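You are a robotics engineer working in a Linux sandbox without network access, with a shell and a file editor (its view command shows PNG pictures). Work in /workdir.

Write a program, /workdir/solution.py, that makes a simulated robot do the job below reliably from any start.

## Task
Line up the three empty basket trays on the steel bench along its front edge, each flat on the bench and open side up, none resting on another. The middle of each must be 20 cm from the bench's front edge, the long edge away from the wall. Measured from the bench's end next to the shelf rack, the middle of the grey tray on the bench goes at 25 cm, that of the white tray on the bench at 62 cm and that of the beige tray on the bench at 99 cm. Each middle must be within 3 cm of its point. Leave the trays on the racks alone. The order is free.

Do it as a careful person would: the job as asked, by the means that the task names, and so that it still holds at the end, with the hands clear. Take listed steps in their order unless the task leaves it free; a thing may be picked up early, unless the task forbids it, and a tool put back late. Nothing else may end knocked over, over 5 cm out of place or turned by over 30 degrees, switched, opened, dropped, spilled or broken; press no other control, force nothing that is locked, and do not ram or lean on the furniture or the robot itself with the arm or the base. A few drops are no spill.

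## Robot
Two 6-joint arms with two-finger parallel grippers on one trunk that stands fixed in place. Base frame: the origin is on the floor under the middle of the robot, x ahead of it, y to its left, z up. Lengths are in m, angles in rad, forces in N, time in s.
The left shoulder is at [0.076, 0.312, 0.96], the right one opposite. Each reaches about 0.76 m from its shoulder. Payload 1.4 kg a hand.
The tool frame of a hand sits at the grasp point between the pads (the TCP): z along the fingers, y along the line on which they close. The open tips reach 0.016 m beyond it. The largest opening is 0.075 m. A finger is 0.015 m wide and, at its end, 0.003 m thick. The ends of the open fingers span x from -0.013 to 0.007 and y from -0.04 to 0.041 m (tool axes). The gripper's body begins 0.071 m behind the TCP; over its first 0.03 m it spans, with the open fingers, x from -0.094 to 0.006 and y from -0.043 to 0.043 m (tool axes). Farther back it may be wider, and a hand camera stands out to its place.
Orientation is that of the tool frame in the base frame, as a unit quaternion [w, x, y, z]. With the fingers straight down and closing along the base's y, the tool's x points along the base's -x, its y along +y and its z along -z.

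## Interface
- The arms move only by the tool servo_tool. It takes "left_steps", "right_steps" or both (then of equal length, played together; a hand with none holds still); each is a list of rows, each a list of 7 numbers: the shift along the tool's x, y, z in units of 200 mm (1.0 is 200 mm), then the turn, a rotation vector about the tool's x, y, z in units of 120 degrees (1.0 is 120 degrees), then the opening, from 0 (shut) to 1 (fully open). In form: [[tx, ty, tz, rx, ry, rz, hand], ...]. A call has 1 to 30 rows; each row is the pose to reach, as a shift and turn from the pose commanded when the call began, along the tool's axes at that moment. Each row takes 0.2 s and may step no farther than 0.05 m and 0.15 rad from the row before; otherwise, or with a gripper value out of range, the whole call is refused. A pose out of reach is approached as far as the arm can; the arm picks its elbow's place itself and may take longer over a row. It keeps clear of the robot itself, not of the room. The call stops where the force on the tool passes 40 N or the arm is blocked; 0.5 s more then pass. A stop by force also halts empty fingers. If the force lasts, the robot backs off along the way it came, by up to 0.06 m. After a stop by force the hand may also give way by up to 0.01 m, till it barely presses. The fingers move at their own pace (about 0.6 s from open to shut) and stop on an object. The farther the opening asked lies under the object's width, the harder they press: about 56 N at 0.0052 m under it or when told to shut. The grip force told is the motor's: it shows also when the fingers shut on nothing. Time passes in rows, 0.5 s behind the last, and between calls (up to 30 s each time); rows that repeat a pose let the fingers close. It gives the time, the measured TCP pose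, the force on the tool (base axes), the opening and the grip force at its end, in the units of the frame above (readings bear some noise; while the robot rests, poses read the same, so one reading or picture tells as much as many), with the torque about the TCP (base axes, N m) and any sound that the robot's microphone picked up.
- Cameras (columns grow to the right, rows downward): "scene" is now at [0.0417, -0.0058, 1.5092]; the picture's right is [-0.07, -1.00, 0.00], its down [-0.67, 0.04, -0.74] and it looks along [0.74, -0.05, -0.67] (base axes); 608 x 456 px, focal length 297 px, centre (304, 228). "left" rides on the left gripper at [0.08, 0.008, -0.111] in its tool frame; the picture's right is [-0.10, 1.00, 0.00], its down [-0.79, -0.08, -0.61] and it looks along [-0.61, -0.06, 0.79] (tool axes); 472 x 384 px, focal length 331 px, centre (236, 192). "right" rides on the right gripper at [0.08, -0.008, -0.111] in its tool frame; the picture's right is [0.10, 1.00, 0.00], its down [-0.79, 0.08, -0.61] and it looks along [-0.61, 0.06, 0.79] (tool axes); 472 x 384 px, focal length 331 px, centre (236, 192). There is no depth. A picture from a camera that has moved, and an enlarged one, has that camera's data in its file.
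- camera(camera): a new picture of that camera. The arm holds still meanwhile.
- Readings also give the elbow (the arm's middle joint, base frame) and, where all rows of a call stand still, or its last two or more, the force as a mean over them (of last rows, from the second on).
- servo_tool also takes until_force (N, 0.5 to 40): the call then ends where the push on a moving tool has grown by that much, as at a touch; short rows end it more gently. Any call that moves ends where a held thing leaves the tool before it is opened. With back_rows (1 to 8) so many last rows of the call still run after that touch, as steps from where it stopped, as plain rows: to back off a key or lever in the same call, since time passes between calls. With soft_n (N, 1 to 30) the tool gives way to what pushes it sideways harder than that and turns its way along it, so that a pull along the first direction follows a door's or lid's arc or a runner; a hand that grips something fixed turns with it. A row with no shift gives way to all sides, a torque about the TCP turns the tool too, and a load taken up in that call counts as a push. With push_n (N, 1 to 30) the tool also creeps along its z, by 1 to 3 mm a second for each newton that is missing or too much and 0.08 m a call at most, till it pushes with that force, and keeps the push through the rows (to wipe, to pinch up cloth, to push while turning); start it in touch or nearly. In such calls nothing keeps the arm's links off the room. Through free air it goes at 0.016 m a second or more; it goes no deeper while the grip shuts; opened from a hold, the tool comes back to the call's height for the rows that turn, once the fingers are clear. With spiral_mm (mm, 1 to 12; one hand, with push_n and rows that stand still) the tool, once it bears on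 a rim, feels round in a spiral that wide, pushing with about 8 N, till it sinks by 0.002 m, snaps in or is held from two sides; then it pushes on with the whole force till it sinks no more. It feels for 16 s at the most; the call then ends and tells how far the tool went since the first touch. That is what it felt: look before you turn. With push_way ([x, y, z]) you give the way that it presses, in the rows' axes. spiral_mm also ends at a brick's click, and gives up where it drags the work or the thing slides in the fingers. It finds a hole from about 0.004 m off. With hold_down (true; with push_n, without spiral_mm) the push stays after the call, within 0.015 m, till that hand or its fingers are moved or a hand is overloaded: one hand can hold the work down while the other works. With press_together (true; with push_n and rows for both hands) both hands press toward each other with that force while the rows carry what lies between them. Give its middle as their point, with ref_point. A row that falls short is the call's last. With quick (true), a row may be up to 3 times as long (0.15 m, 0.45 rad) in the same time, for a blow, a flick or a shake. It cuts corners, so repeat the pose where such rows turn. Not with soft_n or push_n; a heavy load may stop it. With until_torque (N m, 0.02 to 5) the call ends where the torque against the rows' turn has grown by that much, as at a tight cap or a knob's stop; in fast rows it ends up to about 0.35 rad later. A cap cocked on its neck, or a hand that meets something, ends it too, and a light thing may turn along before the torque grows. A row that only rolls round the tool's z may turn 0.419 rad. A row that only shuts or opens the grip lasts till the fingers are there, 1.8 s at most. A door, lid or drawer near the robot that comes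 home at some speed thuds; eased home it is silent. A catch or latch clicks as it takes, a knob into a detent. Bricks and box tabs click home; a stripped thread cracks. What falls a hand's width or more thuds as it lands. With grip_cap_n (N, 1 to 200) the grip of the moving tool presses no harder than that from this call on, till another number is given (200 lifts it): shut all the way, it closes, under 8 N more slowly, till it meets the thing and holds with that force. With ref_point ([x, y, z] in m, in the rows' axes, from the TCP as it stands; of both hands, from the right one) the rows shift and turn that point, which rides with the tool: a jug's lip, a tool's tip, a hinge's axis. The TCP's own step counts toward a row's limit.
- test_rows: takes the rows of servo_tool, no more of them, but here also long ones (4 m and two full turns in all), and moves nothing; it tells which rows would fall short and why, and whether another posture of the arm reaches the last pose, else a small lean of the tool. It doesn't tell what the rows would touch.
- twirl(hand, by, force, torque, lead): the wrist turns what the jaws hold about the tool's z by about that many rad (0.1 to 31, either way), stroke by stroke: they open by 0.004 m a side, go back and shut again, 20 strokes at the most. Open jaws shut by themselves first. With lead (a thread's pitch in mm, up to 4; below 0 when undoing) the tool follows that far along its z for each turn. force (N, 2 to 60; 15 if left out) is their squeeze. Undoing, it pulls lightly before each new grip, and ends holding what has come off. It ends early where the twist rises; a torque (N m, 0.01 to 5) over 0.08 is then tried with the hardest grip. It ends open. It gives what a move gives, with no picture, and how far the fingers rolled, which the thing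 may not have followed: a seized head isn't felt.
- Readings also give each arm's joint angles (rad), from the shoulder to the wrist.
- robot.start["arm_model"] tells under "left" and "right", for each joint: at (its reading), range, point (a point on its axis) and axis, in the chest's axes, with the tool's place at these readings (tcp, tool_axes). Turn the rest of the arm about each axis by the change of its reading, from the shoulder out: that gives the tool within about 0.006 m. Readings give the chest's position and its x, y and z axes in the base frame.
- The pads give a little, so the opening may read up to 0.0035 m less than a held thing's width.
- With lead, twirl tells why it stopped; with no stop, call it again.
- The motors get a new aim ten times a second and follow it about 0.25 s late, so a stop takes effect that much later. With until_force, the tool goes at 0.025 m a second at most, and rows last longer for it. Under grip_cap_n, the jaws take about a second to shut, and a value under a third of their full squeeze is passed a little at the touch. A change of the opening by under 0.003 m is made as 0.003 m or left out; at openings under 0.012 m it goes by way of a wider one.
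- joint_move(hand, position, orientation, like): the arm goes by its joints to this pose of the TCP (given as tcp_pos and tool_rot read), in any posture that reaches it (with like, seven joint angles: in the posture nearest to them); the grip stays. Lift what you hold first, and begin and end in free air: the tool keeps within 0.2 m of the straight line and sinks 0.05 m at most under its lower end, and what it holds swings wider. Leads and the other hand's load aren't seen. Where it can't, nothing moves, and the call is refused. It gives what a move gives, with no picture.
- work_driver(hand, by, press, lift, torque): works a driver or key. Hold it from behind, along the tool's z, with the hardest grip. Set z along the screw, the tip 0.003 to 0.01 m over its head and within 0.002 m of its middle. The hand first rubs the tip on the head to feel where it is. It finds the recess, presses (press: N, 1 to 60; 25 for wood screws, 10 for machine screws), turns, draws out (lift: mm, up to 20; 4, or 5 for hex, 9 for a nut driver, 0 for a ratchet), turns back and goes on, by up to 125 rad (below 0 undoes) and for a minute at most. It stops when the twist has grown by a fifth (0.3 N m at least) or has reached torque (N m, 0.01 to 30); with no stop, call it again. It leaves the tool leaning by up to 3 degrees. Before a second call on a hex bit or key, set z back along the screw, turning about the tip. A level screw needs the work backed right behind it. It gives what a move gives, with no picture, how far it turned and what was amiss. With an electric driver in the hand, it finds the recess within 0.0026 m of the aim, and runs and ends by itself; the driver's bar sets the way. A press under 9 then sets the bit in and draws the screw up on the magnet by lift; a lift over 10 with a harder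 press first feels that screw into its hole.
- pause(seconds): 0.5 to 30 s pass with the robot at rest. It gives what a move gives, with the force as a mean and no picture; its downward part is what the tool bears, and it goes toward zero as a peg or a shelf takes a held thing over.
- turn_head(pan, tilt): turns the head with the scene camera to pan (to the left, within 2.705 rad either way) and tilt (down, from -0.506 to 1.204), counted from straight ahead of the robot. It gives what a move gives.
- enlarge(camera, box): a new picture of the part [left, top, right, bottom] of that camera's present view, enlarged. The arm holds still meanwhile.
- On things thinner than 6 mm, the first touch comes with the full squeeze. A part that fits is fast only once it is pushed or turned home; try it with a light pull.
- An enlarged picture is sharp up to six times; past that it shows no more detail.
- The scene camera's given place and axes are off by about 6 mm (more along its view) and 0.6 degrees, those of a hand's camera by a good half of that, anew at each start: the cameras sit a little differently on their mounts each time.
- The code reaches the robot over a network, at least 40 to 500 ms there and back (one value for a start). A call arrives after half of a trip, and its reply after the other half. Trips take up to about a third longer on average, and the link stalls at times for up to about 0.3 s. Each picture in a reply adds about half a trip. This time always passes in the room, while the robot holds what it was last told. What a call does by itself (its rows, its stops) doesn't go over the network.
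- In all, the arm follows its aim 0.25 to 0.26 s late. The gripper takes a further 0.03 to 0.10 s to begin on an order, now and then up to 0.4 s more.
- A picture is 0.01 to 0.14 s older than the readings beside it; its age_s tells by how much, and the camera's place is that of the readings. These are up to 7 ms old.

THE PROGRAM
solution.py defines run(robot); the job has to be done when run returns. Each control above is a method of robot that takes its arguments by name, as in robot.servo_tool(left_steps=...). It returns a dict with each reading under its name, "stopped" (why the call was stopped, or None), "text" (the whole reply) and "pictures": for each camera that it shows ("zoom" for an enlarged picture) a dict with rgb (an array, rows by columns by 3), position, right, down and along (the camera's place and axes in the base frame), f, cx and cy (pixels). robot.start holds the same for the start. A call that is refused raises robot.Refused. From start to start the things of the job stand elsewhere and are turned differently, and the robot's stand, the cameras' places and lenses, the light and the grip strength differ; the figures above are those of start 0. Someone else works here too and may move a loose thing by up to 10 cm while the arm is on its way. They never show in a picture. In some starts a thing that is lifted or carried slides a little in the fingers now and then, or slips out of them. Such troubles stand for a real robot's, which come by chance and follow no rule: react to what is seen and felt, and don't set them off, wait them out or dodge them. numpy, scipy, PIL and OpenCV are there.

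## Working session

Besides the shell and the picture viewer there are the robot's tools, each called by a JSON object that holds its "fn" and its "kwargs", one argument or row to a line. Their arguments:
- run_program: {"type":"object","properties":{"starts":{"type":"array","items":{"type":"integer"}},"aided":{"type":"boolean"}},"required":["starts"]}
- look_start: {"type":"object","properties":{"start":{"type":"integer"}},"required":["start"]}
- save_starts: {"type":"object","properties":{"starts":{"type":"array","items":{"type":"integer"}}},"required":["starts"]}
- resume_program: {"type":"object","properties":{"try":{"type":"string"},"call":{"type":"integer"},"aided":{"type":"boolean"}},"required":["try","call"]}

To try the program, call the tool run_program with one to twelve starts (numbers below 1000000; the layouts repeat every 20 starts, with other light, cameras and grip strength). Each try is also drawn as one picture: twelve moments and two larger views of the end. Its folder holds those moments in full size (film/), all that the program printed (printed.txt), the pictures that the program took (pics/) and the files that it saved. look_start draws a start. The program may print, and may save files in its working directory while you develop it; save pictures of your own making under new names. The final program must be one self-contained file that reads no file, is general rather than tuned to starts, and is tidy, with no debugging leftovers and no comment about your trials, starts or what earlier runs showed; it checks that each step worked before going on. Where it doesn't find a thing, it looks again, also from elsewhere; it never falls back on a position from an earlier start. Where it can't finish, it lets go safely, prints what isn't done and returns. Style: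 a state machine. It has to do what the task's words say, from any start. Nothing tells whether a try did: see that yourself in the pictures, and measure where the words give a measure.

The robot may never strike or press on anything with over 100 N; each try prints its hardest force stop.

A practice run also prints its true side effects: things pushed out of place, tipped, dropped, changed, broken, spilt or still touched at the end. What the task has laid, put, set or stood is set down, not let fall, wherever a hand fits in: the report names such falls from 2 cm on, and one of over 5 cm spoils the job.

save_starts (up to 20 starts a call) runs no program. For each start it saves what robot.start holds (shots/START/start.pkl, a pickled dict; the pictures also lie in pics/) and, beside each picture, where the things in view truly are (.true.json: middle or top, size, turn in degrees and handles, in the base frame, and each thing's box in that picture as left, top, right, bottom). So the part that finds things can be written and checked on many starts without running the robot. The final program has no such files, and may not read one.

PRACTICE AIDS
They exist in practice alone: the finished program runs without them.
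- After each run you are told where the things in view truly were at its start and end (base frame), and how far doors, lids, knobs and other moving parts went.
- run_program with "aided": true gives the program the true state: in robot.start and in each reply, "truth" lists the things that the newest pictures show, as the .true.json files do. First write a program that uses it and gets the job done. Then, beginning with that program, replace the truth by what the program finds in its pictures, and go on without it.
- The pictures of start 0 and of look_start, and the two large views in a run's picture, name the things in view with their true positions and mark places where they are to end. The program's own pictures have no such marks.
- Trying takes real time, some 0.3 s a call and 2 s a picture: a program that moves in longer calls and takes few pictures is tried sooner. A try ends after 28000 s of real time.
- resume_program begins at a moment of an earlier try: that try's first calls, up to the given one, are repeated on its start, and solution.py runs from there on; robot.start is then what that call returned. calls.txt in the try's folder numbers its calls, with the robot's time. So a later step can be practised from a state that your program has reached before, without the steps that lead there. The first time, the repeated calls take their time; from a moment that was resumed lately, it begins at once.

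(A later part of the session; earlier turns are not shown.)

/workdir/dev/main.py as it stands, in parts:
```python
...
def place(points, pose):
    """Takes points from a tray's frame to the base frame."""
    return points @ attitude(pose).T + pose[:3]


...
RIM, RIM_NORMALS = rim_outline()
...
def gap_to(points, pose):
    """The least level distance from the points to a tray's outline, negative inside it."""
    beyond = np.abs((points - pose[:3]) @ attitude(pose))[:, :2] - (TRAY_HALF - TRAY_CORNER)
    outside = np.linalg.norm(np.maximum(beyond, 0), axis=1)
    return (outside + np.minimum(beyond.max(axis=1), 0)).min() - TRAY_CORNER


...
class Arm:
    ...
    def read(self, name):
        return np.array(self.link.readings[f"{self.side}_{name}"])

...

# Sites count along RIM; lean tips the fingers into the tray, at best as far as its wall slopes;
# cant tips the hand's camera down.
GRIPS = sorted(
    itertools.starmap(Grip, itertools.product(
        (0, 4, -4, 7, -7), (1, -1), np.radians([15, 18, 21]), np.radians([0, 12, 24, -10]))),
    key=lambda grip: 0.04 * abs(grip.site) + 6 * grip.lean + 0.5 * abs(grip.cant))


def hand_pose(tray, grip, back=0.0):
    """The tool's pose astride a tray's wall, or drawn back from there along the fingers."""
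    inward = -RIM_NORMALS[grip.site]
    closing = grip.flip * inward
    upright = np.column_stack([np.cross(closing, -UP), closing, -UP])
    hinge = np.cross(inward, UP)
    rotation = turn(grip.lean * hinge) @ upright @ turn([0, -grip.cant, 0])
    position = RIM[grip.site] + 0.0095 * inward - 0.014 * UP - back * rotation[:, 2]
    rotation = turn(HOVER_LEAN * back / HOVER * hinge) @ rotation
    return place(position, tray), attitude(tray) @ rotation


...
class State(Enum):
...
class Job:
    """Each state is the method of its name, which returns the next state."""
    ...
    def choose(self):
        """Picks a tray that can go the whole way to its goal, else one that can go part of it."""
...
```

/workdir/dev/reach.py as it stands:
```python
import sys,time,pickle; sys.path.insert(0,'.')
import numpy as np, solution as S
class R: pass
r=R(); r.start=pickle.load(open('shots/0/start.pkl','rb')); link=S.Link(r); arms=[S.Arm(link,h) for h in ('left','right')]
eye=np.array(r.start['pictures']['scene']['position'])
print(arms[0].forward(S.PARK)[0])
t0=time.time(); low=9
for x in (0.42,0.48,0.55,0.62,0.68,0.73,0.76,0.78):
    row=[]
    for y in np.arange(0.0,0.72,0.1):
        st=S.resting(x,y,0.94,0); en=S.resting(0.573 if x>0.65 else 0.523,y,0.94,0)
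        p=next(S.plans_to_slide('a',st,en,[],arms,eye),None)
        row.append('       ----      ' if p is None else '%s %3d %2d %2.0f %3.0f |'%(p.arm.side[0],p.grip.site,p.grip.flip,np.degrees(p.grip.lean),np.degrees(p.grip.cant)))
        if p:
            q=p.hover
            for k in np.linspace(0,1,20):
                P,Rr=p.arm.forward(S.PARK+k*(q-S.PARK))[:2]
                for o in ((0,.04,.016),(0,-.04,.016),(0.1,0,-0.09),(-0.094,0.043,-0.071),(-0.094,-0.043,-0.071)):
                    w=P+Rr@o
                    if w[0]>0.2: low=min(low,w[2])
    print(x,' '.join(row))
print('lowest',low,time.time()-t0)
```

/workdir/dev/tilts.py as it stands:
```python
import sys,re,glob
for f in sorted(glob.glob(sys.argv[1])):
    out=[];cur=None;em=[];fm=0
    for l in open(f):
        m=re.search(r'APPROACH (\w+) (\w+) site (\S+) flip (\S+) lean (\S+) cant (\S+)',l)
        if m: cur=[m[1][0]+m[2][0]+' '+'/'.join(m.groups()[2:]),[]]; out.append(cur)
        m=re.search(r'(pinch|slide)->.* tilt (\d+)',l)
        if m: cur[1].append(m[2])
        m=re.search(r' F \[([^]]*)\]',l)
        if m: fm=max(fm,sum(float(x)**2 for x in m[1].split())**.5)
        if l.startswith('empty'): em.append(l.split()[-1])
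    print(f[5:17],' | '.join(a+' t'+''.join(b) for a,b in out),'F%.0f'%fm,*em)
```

```bash
cd /workdir && python - <<'E'
p='/workdir/dev/main.py'
s=open(p).read()
a=s.index('# Sites count along RIM'); b=s.index('def hand_pose(')
s=s[:a]+'''# Sites count along RIM; lean tips the fingers into the tray, at best as far as its wall slopes;
# cant tips the hand's camera down. Grips on a side wall come last: they reach the farthest.
NEAR_WALL = itertools.product((0, 4, -4, 7, -7), (1, -1), np.radians([15, 18]), np.radians([0, 12, 24, -10]))
SIDE_WALLS = [(21 * flip, flip, np.radians(15), cant) for flip in (1, -1) for cant in np.radians([24, 35])]
GRIPS = sorted(itertools.starmap(Grip, [*NEAR_WALL, *SIDE_WALLS]),
               key=lambda grip: 0.04 * abs(grip.site) + 6 * grip.lean + 0.5 * abs(grip.cant))


'''+s[b:]
open(p,'w').write(s)
E
cp dev/main.py solution.py; sed -i 's/for x in (0.42,0.48,0.55,0.62,0.68,0.73,0.76,0.78)/for x in (0.42,0.48,0.55,0.62,0.68,0.73,0.76,0.78,0.8)/' dev/reach.py; python dev/reach.py; python dev/plansim.py 600
```

```text
[0.09402444 0.57899044 1.10072714]
0.42 l   0  1 15  24 | l  -4  1 15   0 | l   0 -1 15 -10 | l   4  1 15   0 | l   0  1 15 -10 | l   0 -1 15  12 | l   0 -1 15  12 | l   0 -1 15  24 |
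0.48 l   0  1 15  24 | l  -4  1 15   0 | l   0 -1 15   0 | l   0  1 15   0 | l   0  1 15   0 | l   0 -1 15   0 | l   0 -1 15  12 | l   0 -1 15  24 |
0.55 l  -4  1 15  24 | l   0  1 15  24 | l   0 -1 15   0 | l   0  1 15   0 | l   0  1 15   0 | l   0 -1 15   0 | l   0 -1 15  12 | l   0 -1 15  24 |
0.62 l  -4  1 15  24 | l   0  1 15  24 | l   0 -1 15   0 | l   0  1 15   0 | l   0  1 15   0 | l   0 -1 15   0 | l   0 -1 15  12 | l   4 -1 15  24 |
0.68 l  -7  1 15  24 | l   0 -1 15 -10 | l   0 -1 15   0 | l   0  1 15   0 | l   0  1 15   0 | l   0  1 15 -10 | l   0 -1 15  24 | l   7 -1 18  24 |
0.73 l  -7  1 18  24 | l   0 -1 15 -10 | l   0 -1 15   0 | l   0 -1 15   0 | l   0  1 15   0 | l   0  1 15 -10 | l   7 -1 18  24 |        ----      
0.76        ----       l  -4 -1 18 -10 | l   0 -1 18   0 | l   0 -1 18   0 | l   0  1 18   0 | l   4 -1 18  24 |        ----              ----      
0.78        ----              ----              ----              ----              ----              ----              ----              ----      
0.8        ----              ----              ----              ----              ----              ----              ----              ----      
lowest 1.029176622561804 9.800206184387207
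steps [  0   0   0   3 529  68] worst cpu 2.228337049484253
1 bad
309 no arm has a clear way to move what is left 0.183 [('grey', 15, np.True_), ('moved', 'white', [0.754, 0.029, -0.177]), ('beige', 15, np.True_)] {'grey': [0.573, 0.423, 0.0], 'white': [0.754, 0.029, -0.177], 'beige': [0.573, -0.317, 0.0]}
```

```bash
cd /workdir && python - <<'E'
p='/workdir/dev/main.py'
s=open(p).read()
a=s.index('# Sites count along RIM'); b=s.index('def hand_pose(')
s=s[:a]+'''# Sites count along RIM; lean tips the fingers into the tray, at best as far as its wall slopes;
# cant tips the hand's camera down. The handiest grips come first.
GRIPS = sorted(
    itertools.starmap(Grip, itertools.product(
        (0, 4, -4, 7, -7), (1, -1), np.radians([15, 18, 21]), np.radians([0, 12, 24, -10]))),
    key=lambda grip: 0.04 * abs(grip.site) + 6 * grip.lean + 0.5 * abs(grip.cant))


'''+s[b:]
open(p,'w').write(s)
E
cat > dev/stress.py <<'E'


# ---- development stress test
_first_run = _plain_run
def _plain_run(robot):
    rng = np.random.default_rng(int(abs(robot.start["left_tcp_pos"][0] * 1e4 + robot.start["pictures"]["scene"]["rgb"].sum() % 1000)))
    def drive(job, hook):
        state = State.STOW
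        while state is not State.END:
            last, state = state, getattr(job, state.name.lower())()
            hook(job, last, state)
    def scramble(job, last, state):
        if last is State.MEASURE_BENCH and state is State.CHOOSE:
            front, end = job.goals["grey"][0] - 0.2, job.goals["grey"][1] + 0.25
            for _ in range(3000):
                new = {}
                for name, pose in job.trays.items():
                    a, d = rng.uniform(0, 6.3), rng.uniform(0.05, 0.1)
                    new[name] = pose + [d * np.cos(a), d * np.sin(a), 0, 0, 0, np.radians(rng.uniform(-22, 22))]
                rims = {k: place(RIM, p) for k, p in new.items()}
                if all(gap_to(rims[k], new[o]) > 0.015 for k in new for o in new if o != k) and all(
                        r[:, 0].max() < front + 0.56 and r[:, 1].max() < end - 0.04 for r in rims.values()):
                    job.goals = new
                    break
    first = Job(robot)
    drive(first, scramble)
    second = Job(robot)
    second.link.readings.update(first.link.readings)
    count = {"n": 0}
    def corrupt(job, last, state):
        if state is State.CHOOSE and job.goals and count["n"] == 0 or state is State.REACH_IN and count["n"] == 2:
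            name = rng.choice(list(job.trays)) if state is State.CHOOSE else job.plan.name
            a, d = rng.uniform(0, 6.3), rng.uniform(0.03, 0.1)
            if state is State.CHOOSE:
                job.choose(); name = job.plan.name
            job.trays[name] = job.trays[name] + [d * np.cos(a), d * np.sin(a), 0, 0, 0, 0]
            print("corrupt", state.name, name, round(d * np.cos(a), 3), round(d * np.sin(a), 3))
            count["n"] += 1
        elif state is State.REACH_IN:
            count["n"] += 1
    drive(second, corrupt)
E
cat dev/main.py dev/trace.py dev/stress.py > solution.py && python -c "import solution"
```

```text
(no output)
```

{"fn": "run_program", "kwargs": {
  "starts": [112,113,114,115,116,117,118,119],
  "aided": true
}}

```text
start 112: the program ran to its end; ended at 351 s after 183 calls; force stops 0; side effects: none; picture: runs/011_start112/film.png
truly, at the start (base frame, m): basket tray middle [0.597, 0.316, 0.978], turned 5.0 degrees; stocking bench top top [0.773, -0.327, 0.94], turned -90.0 degrees; basket tray middle [0.601, -0.554, 0.978], turned -5.0 degrees; basket tray middle [0.618, -0.108, 0.978], turned 0.0 degrees
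truly, at the end (base frame, m): basket tray middle [0.519, 0.275, 0.978], turned 1.0 degrees; stocking bench top top [0.773, -0.327, 0.94], turned -90.0 degrees; basket tray middle [0.523, -0.471, 0.978], turned -1.0 degrees; basket tray middle [0.52, -0.104, 0.978], turned -1.0 degrees
truly, parts that move: top drawer unit drawer slides from 0 (shut) to 465 (open) mm: 0 at the start, 0 to 0 on the way, 0 at the end
Done: the grey tray is 0.7 cm from its place.
Done: the white tray is 0.3 cm from its place.
Done: the beige tray is 0.3 cm from its place.
corrupt CHOOSE grey -0.059 -0.011
At the grey tray, something has moved.
corrupt REACH_IN white 0.032 -0.028
At the white tray, the wall is not where the fingers are.
Done: the grey tray is 0.8 cm from its place.
Done: the white tray is 0.5 cm from its place.
Done: the beige tray is 0.5 cm from its place.

start 113: the program ran to its end; ended at 364 s after 175 calls; force stops 0; side effects: none; picture: runs/011_start113/film.png
truly, at the start (base frame, m): basket tray middle [0.588, 0.32, 0.978], turned 5.0 degrees; stocking bench top top [0.773, -0.327, 0.94], turned -90.0 degrees; basket tray middle [0.565, -0.535, 0.978], turned -5.0 degrees; basket tray middle [0.62, -0.09, 0.978], turned 0.0 degrees
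truly, at the end (base frame, m): basket tray middle [0.518, 0.267, 0.978], turned 0.0 degrees; stocking bench top top [0.773, -0.327, 0.94], turned -90.0 degrees; basket tray middle [0.521, -0.466, 0.978], turned 0.0 degrees; basket tray middle [0.524, -0.1, 0.978], turned 1.0 degrees
truly, parts that move: top drawer unit drawer slides from 0 (shut) to 465 (open) mm: 0 at the start, 0 to 0 on the way, 0 at the end; second drawer unit drawer slides from 0 (shut) to 465 (open) mm: 0 at the start, 0 to 0 on the way, 0 at the end
Done: the grey tray is 0.5 cm from its place.
Done: the white tray is 0.8 cm from its place.
Done: the beige tray is 0.6 cm from its place.
corrupt CHOOSE white 0.029 0.014
corrupt REACH_IN white 0.021 -0.026
At the white tray, the wall is not where the fingers are.
Done: the grey tray is 0.3 cm from its place.
Done: the white tray is 0.4 cm from its place.
Done: the beige tray is 0.3 cm from its place.

start 114: the program ran to its end; ended at 322 s after 207 calls; force stops 0; side effects: none; picture: runs/011_start114/film.png
truly, at the start (base frame, m): basket tray middle [0.611, 0.304, 0.978], turned 5.0 degrees; stocking bench top top [0.773, -0.377, 0.94], turned -90.0 degrees; basket tray middle [0.587, -0.486, 0.978], turned -5.0 degrees; basket tray middle [0.599, -0.133, 0.978], turned 0.0 degrees
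truly, at the end (base frame, m): basket tray middle [0.516, 0.211, 0.978], turned -1.0 degrees; stocking bench top top [0.773, -0.377, 0.94], turned -90.0 degrees; basket tray middle [0.523, -0.523, 0.978], turned -1.0 degrees; basket tray middle [0.516, -0.155, 0.978], turned -1.0 degrees
truly, parts that move: top drawer unit drawer slides from 0 (shut) to 465 (open) mm: 0 at the start, 0 to 0 on the way, 0 at the end
Stopped early: no arm has a clear way to move what is left.
Done: the grey tray is 0.9 cm from its place.
Done: the white tray is 1.2 cm from its place.
Done: the beige tray is 0.3 cm from its place.
corrupt CHOOSE beige 0.05 -0.007
At the beige tray, something has moved.
corrupt REACH_IN white 0.04 0.013
At the white tray, the wall is not where the fingers are.
Done: the grey tray is 0.7 cm from its place.
Done: the white tray is 0.6 cm from its place.
Done: the beige tray is 0.4 cm from its place.

start 115: the program ran to its end; ended at 352 s after 191 calls; force stops 0; side effects: none; picture: runs/011_start115/film.png
truly, at the start (base frame, m): basket tray middle [0.602, 0.451, 0.978], turned 5.0 degrees; stocking bench top top [0.773, -0.227, 0.94], turned -90.0 degrees; basket tray middle [0.599, -0.391, 0.978], turned -5.0 degrees; basket tray middle [0.593, 0.003, 0.978], turned 0.0 degrees
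truly, at the end (base frame, m): basket tray middle [0.522, 0.367, 0.978], turned 0.0 degrees; stocking bench top top [0.773, -0.227, 0.94], turned -90.0 degrees; basket tray middle [0.519, -0.369, 0.978], turned 1.0 degrees; basket tray middle [0.518, -0.003, 0.978], turned 0.0 degrees
truly, parts that move: top drawer unit drawer slides from 0 (shut) to 465 (open) mm: 0 at the start, 0 to 0 on the way, 0 at the end; second drawer unit drawer slides from 0 (shut) to 465 (open) mm: 0 at the start, 0 to 0 on the way, 0 at the end
Done: the grey tray is 0.7 cm from its place.
Done: the white tray is 0.3 cm from its place.
Done: the beige tray is 0.6 cm from its place.
corrupt CHOOSE beige 0.032 0.035
At the beige tray, something has moved.
corrupt REACH_IN white -0.034 -0.087
At the white tray, the wall is not where the fingers are.
Done: the grey tray is 0.2 cm from its place.
Done: the white tray is 0.3 cm from its place.
Done: the beige tray is 0.2 cm from its place.

start 116: the program ran to its end; ended at 320 s after 189 calls; force stops 0; side effects: none; picture: runs/011_start116/film.png
truly, at the start (base frame, m): basket tray middle [0.598, 0.33, 0.978], turned 5.0 degrees; stocking bench top top [0.773, -0.327, 0.94], turned -90.0 degrees; basket tray middle [0.617, -0.461, 0.978], turned -5.0 degrees; basket tray middle [0.623, -0.081, 0.978], turned 0.0 degrees
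truly, at the end (base frame, m): basket tray middle [0.516, 0.266, 0.978], turned -1.0 degrees; stocking bench top top [0.773, -0.327, 0.94], turned -90.0 degrees; basket tray middle [0.519, -0.463, 0.978], turned 1.0 degrees; basket tray middle [0.522, -0.099, 0.978], turned 0.0 degrees
truly, parts that move: top drawer unit drawer slides from 0 (shut) to 465 (open) mm: 0 at the start, 0 to 0 on the way, 0 at the end; second drawer unit drawer slides from 0 (shut) to 465 (open) mm: 0 at the start, 0 to 0 on the way, 0 at the end
Done: the grey tray is 1.0 cm from its place.
Done: the white tray is 0.2 cm from its place.
Done: the beige tray is 0.6 cm from its place.
corrupt CHOOSE grey 0.028 -0.019
At the grey tray, something has moved.
corrupt REACH_IN white -0.067 -0.071
At the white tray, the wall is not where the fingers are.
Done: the grey tray is 0.5 cm from its place.
Done: the white tray is 0.2 cm from its place.
Done: the beige tray is 0.5 cm from its place.

start 117: the program ran to its end; ended at 365 s after 203 calls; force stops 0; side effects: none; picture: runs/011_start117/film.png
truly, at the start (base frame, m): basket tray middle [0.602, 0.394, 0.978], turned 5.0 degrees; stocking bench top top [0.773, -0.227, 0.94], turned -90.0 degrees; basket tray middle [0.563, -0.458, 0.978], turned -5.0 degrees; basket tray middle [0.601, -0.003, 0.978], turned 0.0 degrees
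truly, at the end (base frame, m): basket tray middle [0.516, 0.367, 0.978], turned 0.0 degrees; stocking bench top top [0.773, -0.227, 0.94], turned -90.0 degrees; basket tray middle [0.515, -0.371, 0.978], turned 0.0 degrees; basket tray middle [0.522, 0.003, 0.978], turned 2.0 degrees
truly, parts that move: top drawer unit drawer slides from 0 (shut) to 465 (open) mm: 0 at the start, 0 to 0 on the way, 0 at the end; price checker switch turns from 8 (shut) to -8 (open) degrees: 8 at the start, 8 to 8 on the way, 8 at the end
At the white tray, the fingers do not hold the wall.
Done: the grey tray is 0.3 cm from its place.
Done: the white tray is 0.6 cm from its place.
Done: the beige tray is 0.7 cm from its place.
corrupt CHOOSE grey -0.022 0.032
At the grey tray, something has moved.
corrupt REACH_IN white -0.017 0.058
At the white tray, the wall is not where the fingers are.
Done: the grey tray is 0.5 cm from its place.
Done: the white tray is 0.4 cm from its place.
Done: the beige tray is 0.6 cm from its place.

start 118: the program ran to its end; ended at 300 s after 177 calls; force stops 0; side effects: none; picture: runs/011_start118/film.png
truly, at the start (base frame, m): basket tray middle [0.554, 0.287, 0.978], turned 5.0 degrees; stocking bench top top [0.773, -0.377, 0.94], turned -90.0 degrees; basket tray middle [0.606, -0.471, 0.978], turned -5.0 degrees; basket tray middle [0.597, -0.129, 0.978], turned 0.0 degrees
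truly, at the end (base frame, m): basket tray middle [0.518, 0.219, 0.978], turned 0.0 degrees; stocking bench top top [0.773, -0.377, 0.94], turned -90.0 degrees; basket tray middle [0.516, -0.524, 0.978], turned -1.0 degrees; basket tray middle [0.518, -0.154, 0.978], turned -1.0 degrees
truly, parts that move: top drawer unit drawer slides from 0 (shut) to 465 (open) mm: 0 at the start, 0 to 0 on the way, 0 at the end
Done: the grey tray is 0.5 cm from its place.
Done: the white tray is 0.8 cm from its place.
Done: the beige tray is 0.4 cm from its place.
corrupt CHOOSE grey -0.013 0.093
corrupt REACH_IN grey -0.058 -0.078
At the grey tray, the wall is not where the fingers are.
Done: the grey tray is 0.3 cm from its place.
Done: the white tray is 0.4 cm from its place.
Done: the beige tray is 0.7 cm from its place.

start 119: the program ran to its end; ended at 290 s after 183 calls; force stops 0; side effects: none; picture: runs/011_start119/film.png
truly, at the start (base frame, m): basket tray middle [0.652, 0.343, 0.978], turned 5.0 degrees; stocking bench top top [0.823, -0.277, 0.94], turned -90.0 degrees; basket tray middle [0.66, -0.423, 0.978], turned -5.0 degrees; basket tray middle [0.649, -0.031, 0.978], turned 0.0 degrees
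truly, at the end (base frame, m): basket tray middle [0.572, 0.319, 0.978], turned 0.0 degrees; stocking bench top top [0.823, -0.277, 0.94], turned -90.0 degrees; basket tray middle [0.568, -0.417, 0.978], turned 0.0 degrees; basket tray middle [0.57, -0.049, 0.978], turned 0.0 degrees
truly, parts that move: top drawer unit drawer slides from 0 (shut) to 465 (open) mm: 0 at the start, 0 to 0 on the way, 0 at the end; second drawer unit drawer slides from 0 (shut) to 465 (open) mm: 0 at the start, 0 to 0 on the way, 0 at the end
Done: the grey tray is 0.5 cm from its place.
Done: the white tray is 0.2 cm from its place.
Done: the beige tray is 0.5 cm from its place.
corrupt CHOOSE grey 0.027 -0.044
At the grey tray, something has moved.
corrupt REACH_IN white 0.052 -0.027
At the white tray, the wall is not where the fingers are.
Done: the grey tray is 0.1 cm from its place.
Done: the white tray is 0.1 cm from its place.
Done: the beige tray is 0.2 cm from its place.
```

```bash
cd /workdir && python dev/tilts.py 'runs/011_*/trace.txt' | cut -c1-330; grep -h '!!' runs/011_*/trace.txt | cut -c1-200; grep -B3 -A3 "pinch->RELEASE" runs/011_start117/trace.txt | sed 's/cpu *[0-9.]* //' | cut -c1-190; grep -m6 "measure_bench\|choose->" runs/011_start114/trace.txt | cut -c1-190;  grep -B1 -m1 "choose->REPORT" runs/011_start114/trace.txt | cut -c1-190
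```

```text
011_start112 br 0/1/15/12 t0100 | wr 4/1/15/-10 t0100 | gl 0/-1/15/0 t0000 | gl 0/-1/15/0 t | gl 0/-1/15/0 t | gl 0/-1/15/0 t0000 | wr 0/-1/15/24 t | wr 4/1/15/-10 t0000 | br 0/1/15/12 t0000 F6 0.0 0.0
011_start113 br 0/1/15/12 t0000 | wr 4/-1/15/24 t0000 | gl 0/1/15/0 t0000 | wr 4/-1/15/24 t | br 0/1/15/12 t0000 | wr 4/-1/15/24 t | wr 7/-1/15/24 t00 | gl 0/1/15/0 t0000 F10 0.0 0.0
011_start114 gl 0/-1/15/0 t0000 | br 0/1/15/12 t0100 | wr 0/1/15/0 t0000 | wr 0/1/15/0 t0000 | br 0/1/15/12 t | br 0/1/15/12 t | br 0/1/15/12 t0000 | wr 0/1/15/-10 t | wr 4/1/15/0 t0100 | gl 0/-1/15/0 t000000 F9 0.0 0.0
011_start115 br 0/1/15/0 t0000 | gl 0/1/15/0 t0100 | wl -4/1/15/24 t0000 | br 0/1/15/0 t | br 0/1/15/0 t | br 0/1/15/0 t0000 | wl -4/1/15/24 t | wl -7/1/15/24 t0000 | gl 0/1/15/0 t0000 F7 0.0 0.0
011_start116 br 0/-1/15/-10 t0000 | gl 0/-1/15/0 t0000 | wr 7/-1/15/24 t0000 | gl 0/-1/15/0 t | gl 0/-1/15/0 t | gl 0/-1/15/0 t0000 | wr 7/-1/15/24 t | wr 0/-1/21/24 t5554 | br 0/1/15/12 t0000 F12 0.0 0.0
011_start117 br 0/1/15/12 t1100 | wr 7/1/15/-10 t1 | wr 7/-1/18/24 t0200 | gl 0/-1/15/0 t10 | gl 0/-1/15/0 t | gl 0/1/15/0 t | gl 0/-1/15/0 t0001 | wr 0/-1/18/24 t | wr 4/-1/18/12 t1200 | br 0/1/15/12 t1101 F12 0.0 0.0
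011_start118 br 0/1/15/12 t0000 | wr 0/1/15/0 t0100 | gl 0/1/15/0 t0000 | gl 0/-1/15/0 t | wr 0/1/15/-10 t0000 | gl 0/-1/15/0 t | gl 0/1/15/12 t0000 | br 0/1/15/12 t0000 F11 0.0 0.0
011_start119 br 0/1/15/0 t0000 | wr 4/1/15/-10 t0000 | gl 0/-1/15/0 t000000 | gl 0/-1/15/0 t | gl 0/-1/18/0 t | gl 0/-1/15/0 t0000 | wr 4/1/15/-10 t | wr 7/1/15/-10 t0000 | br 0/1/15/0 t0000 F14 0.0 0.0
      !! servo_tool None ["right hand out of reach, approached as far as the arm can: row 1 (row 1: the arm can't take that pose from this posture; short by 0.0 m and 0.052 rad)"]
  62.8 aim->REACH_IN tcp [ 0.411 -0.085  1.069] lean 23.6 F [-0.7 -0.6  0.1] gap 0.0749 seen [ 0.605 -0.002  0.001] TRUE [0.601, -0.003, 0.978] yaw 0.0 tilt 0 [0.94, 1.016]
  67.5 reach_in->CHECK tcp [ 0.434 -0.067  0.985] lean 15.0 F [-7.  -3.  -2.1] gap 0.0749 TRUE [0.601, -0.003, 0.978] yaw 0.0 tilt 0 [0.94, 1.016]
  67.5 check->PINCH tcp [ 0.434 -0.067  0.985] lean 15.0 F [-7.  -3.  -2.1] gap 0.0749 seen [ 0.605 -0.002 -0.   ] TRUE [0.601, -0.003, 0.978] yaw 0.0 tilt 0 [0.94, 1.016]
  70.6 pinch->RELEASE tcp [ 0.443 -0.068  0.987] lean 17.6 F [2.4 2.1 3.4] gap 0.0057 TRUE [0.616, -0.015, 0.981] yaw -3.0 tilt 1 [0.939, 1.022]
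  73.0 release->WITHDRAW tcp [ 0.443 -0.067  0.984] lean 17.2 F [-1.3 -0.3 -0.8] gap 0.0746 TRUE [0.617, -0.014, 0.978] yaw -3.0 tilt 0 [0.94, 1.016]
  75.3 withdraw->STOW tcp [ 0.415 -0.083  1.067] lean 24.6 F [-2.9 -0.9 -3.8] gap 0.0746 TRUE [0.617, -0.014, 0.978] yaw -3.0 tilt 0 [0.94, 1.016]
  81.4 stow->INSPECT
  17.4 cpu 0.1 measure_bench->CHOOSE {'grey': [0.523, 0.218, 0.0], 'white': [0.523, -0.152, 0.0], 'beige': [0.523, -0.522, 0.0]}
  17.4 cpu 0.0 choose->APPROACH grey left site 0 flip -1 lean 15 cant 0 [0.613 0.303 0.088] -> [ 0.691  0.263 -0.011]
  53.1 cpu 0.0 choose->APPROACH beige right site 0 flip 1 lean 15 cant 12 [ 0.589 -0.489 -0.09 ] -> [ 0.527 -0.513  0.105]
  85.0 cpu 0.0 choose->APPROACH white right site 0 flip 1 lean 15 cant 0 [ 0.602 -0.135 -0.   ] -> [ 0.604 -0.11   0.155]
 121.0 cpu 0.0 choose->APPROACH white right site 0 flip 1 lean 15 cant 0 [ 0.606 -0.11   0.16 ] -> [ 0.606 -0.097  0.235]
 156.8 cpu 0.0 choose->REPORT
 156.8 cpu 0.2 inspect->CHOOSE top 0.9406 {'grey': [0.692, 0.254, -0.049], 'white': [0.608, -0.097, 0.236], 'beige': [0.525, -0.511, 0.116]}
 156.8 cpu 0.0 choose->REPORT
```

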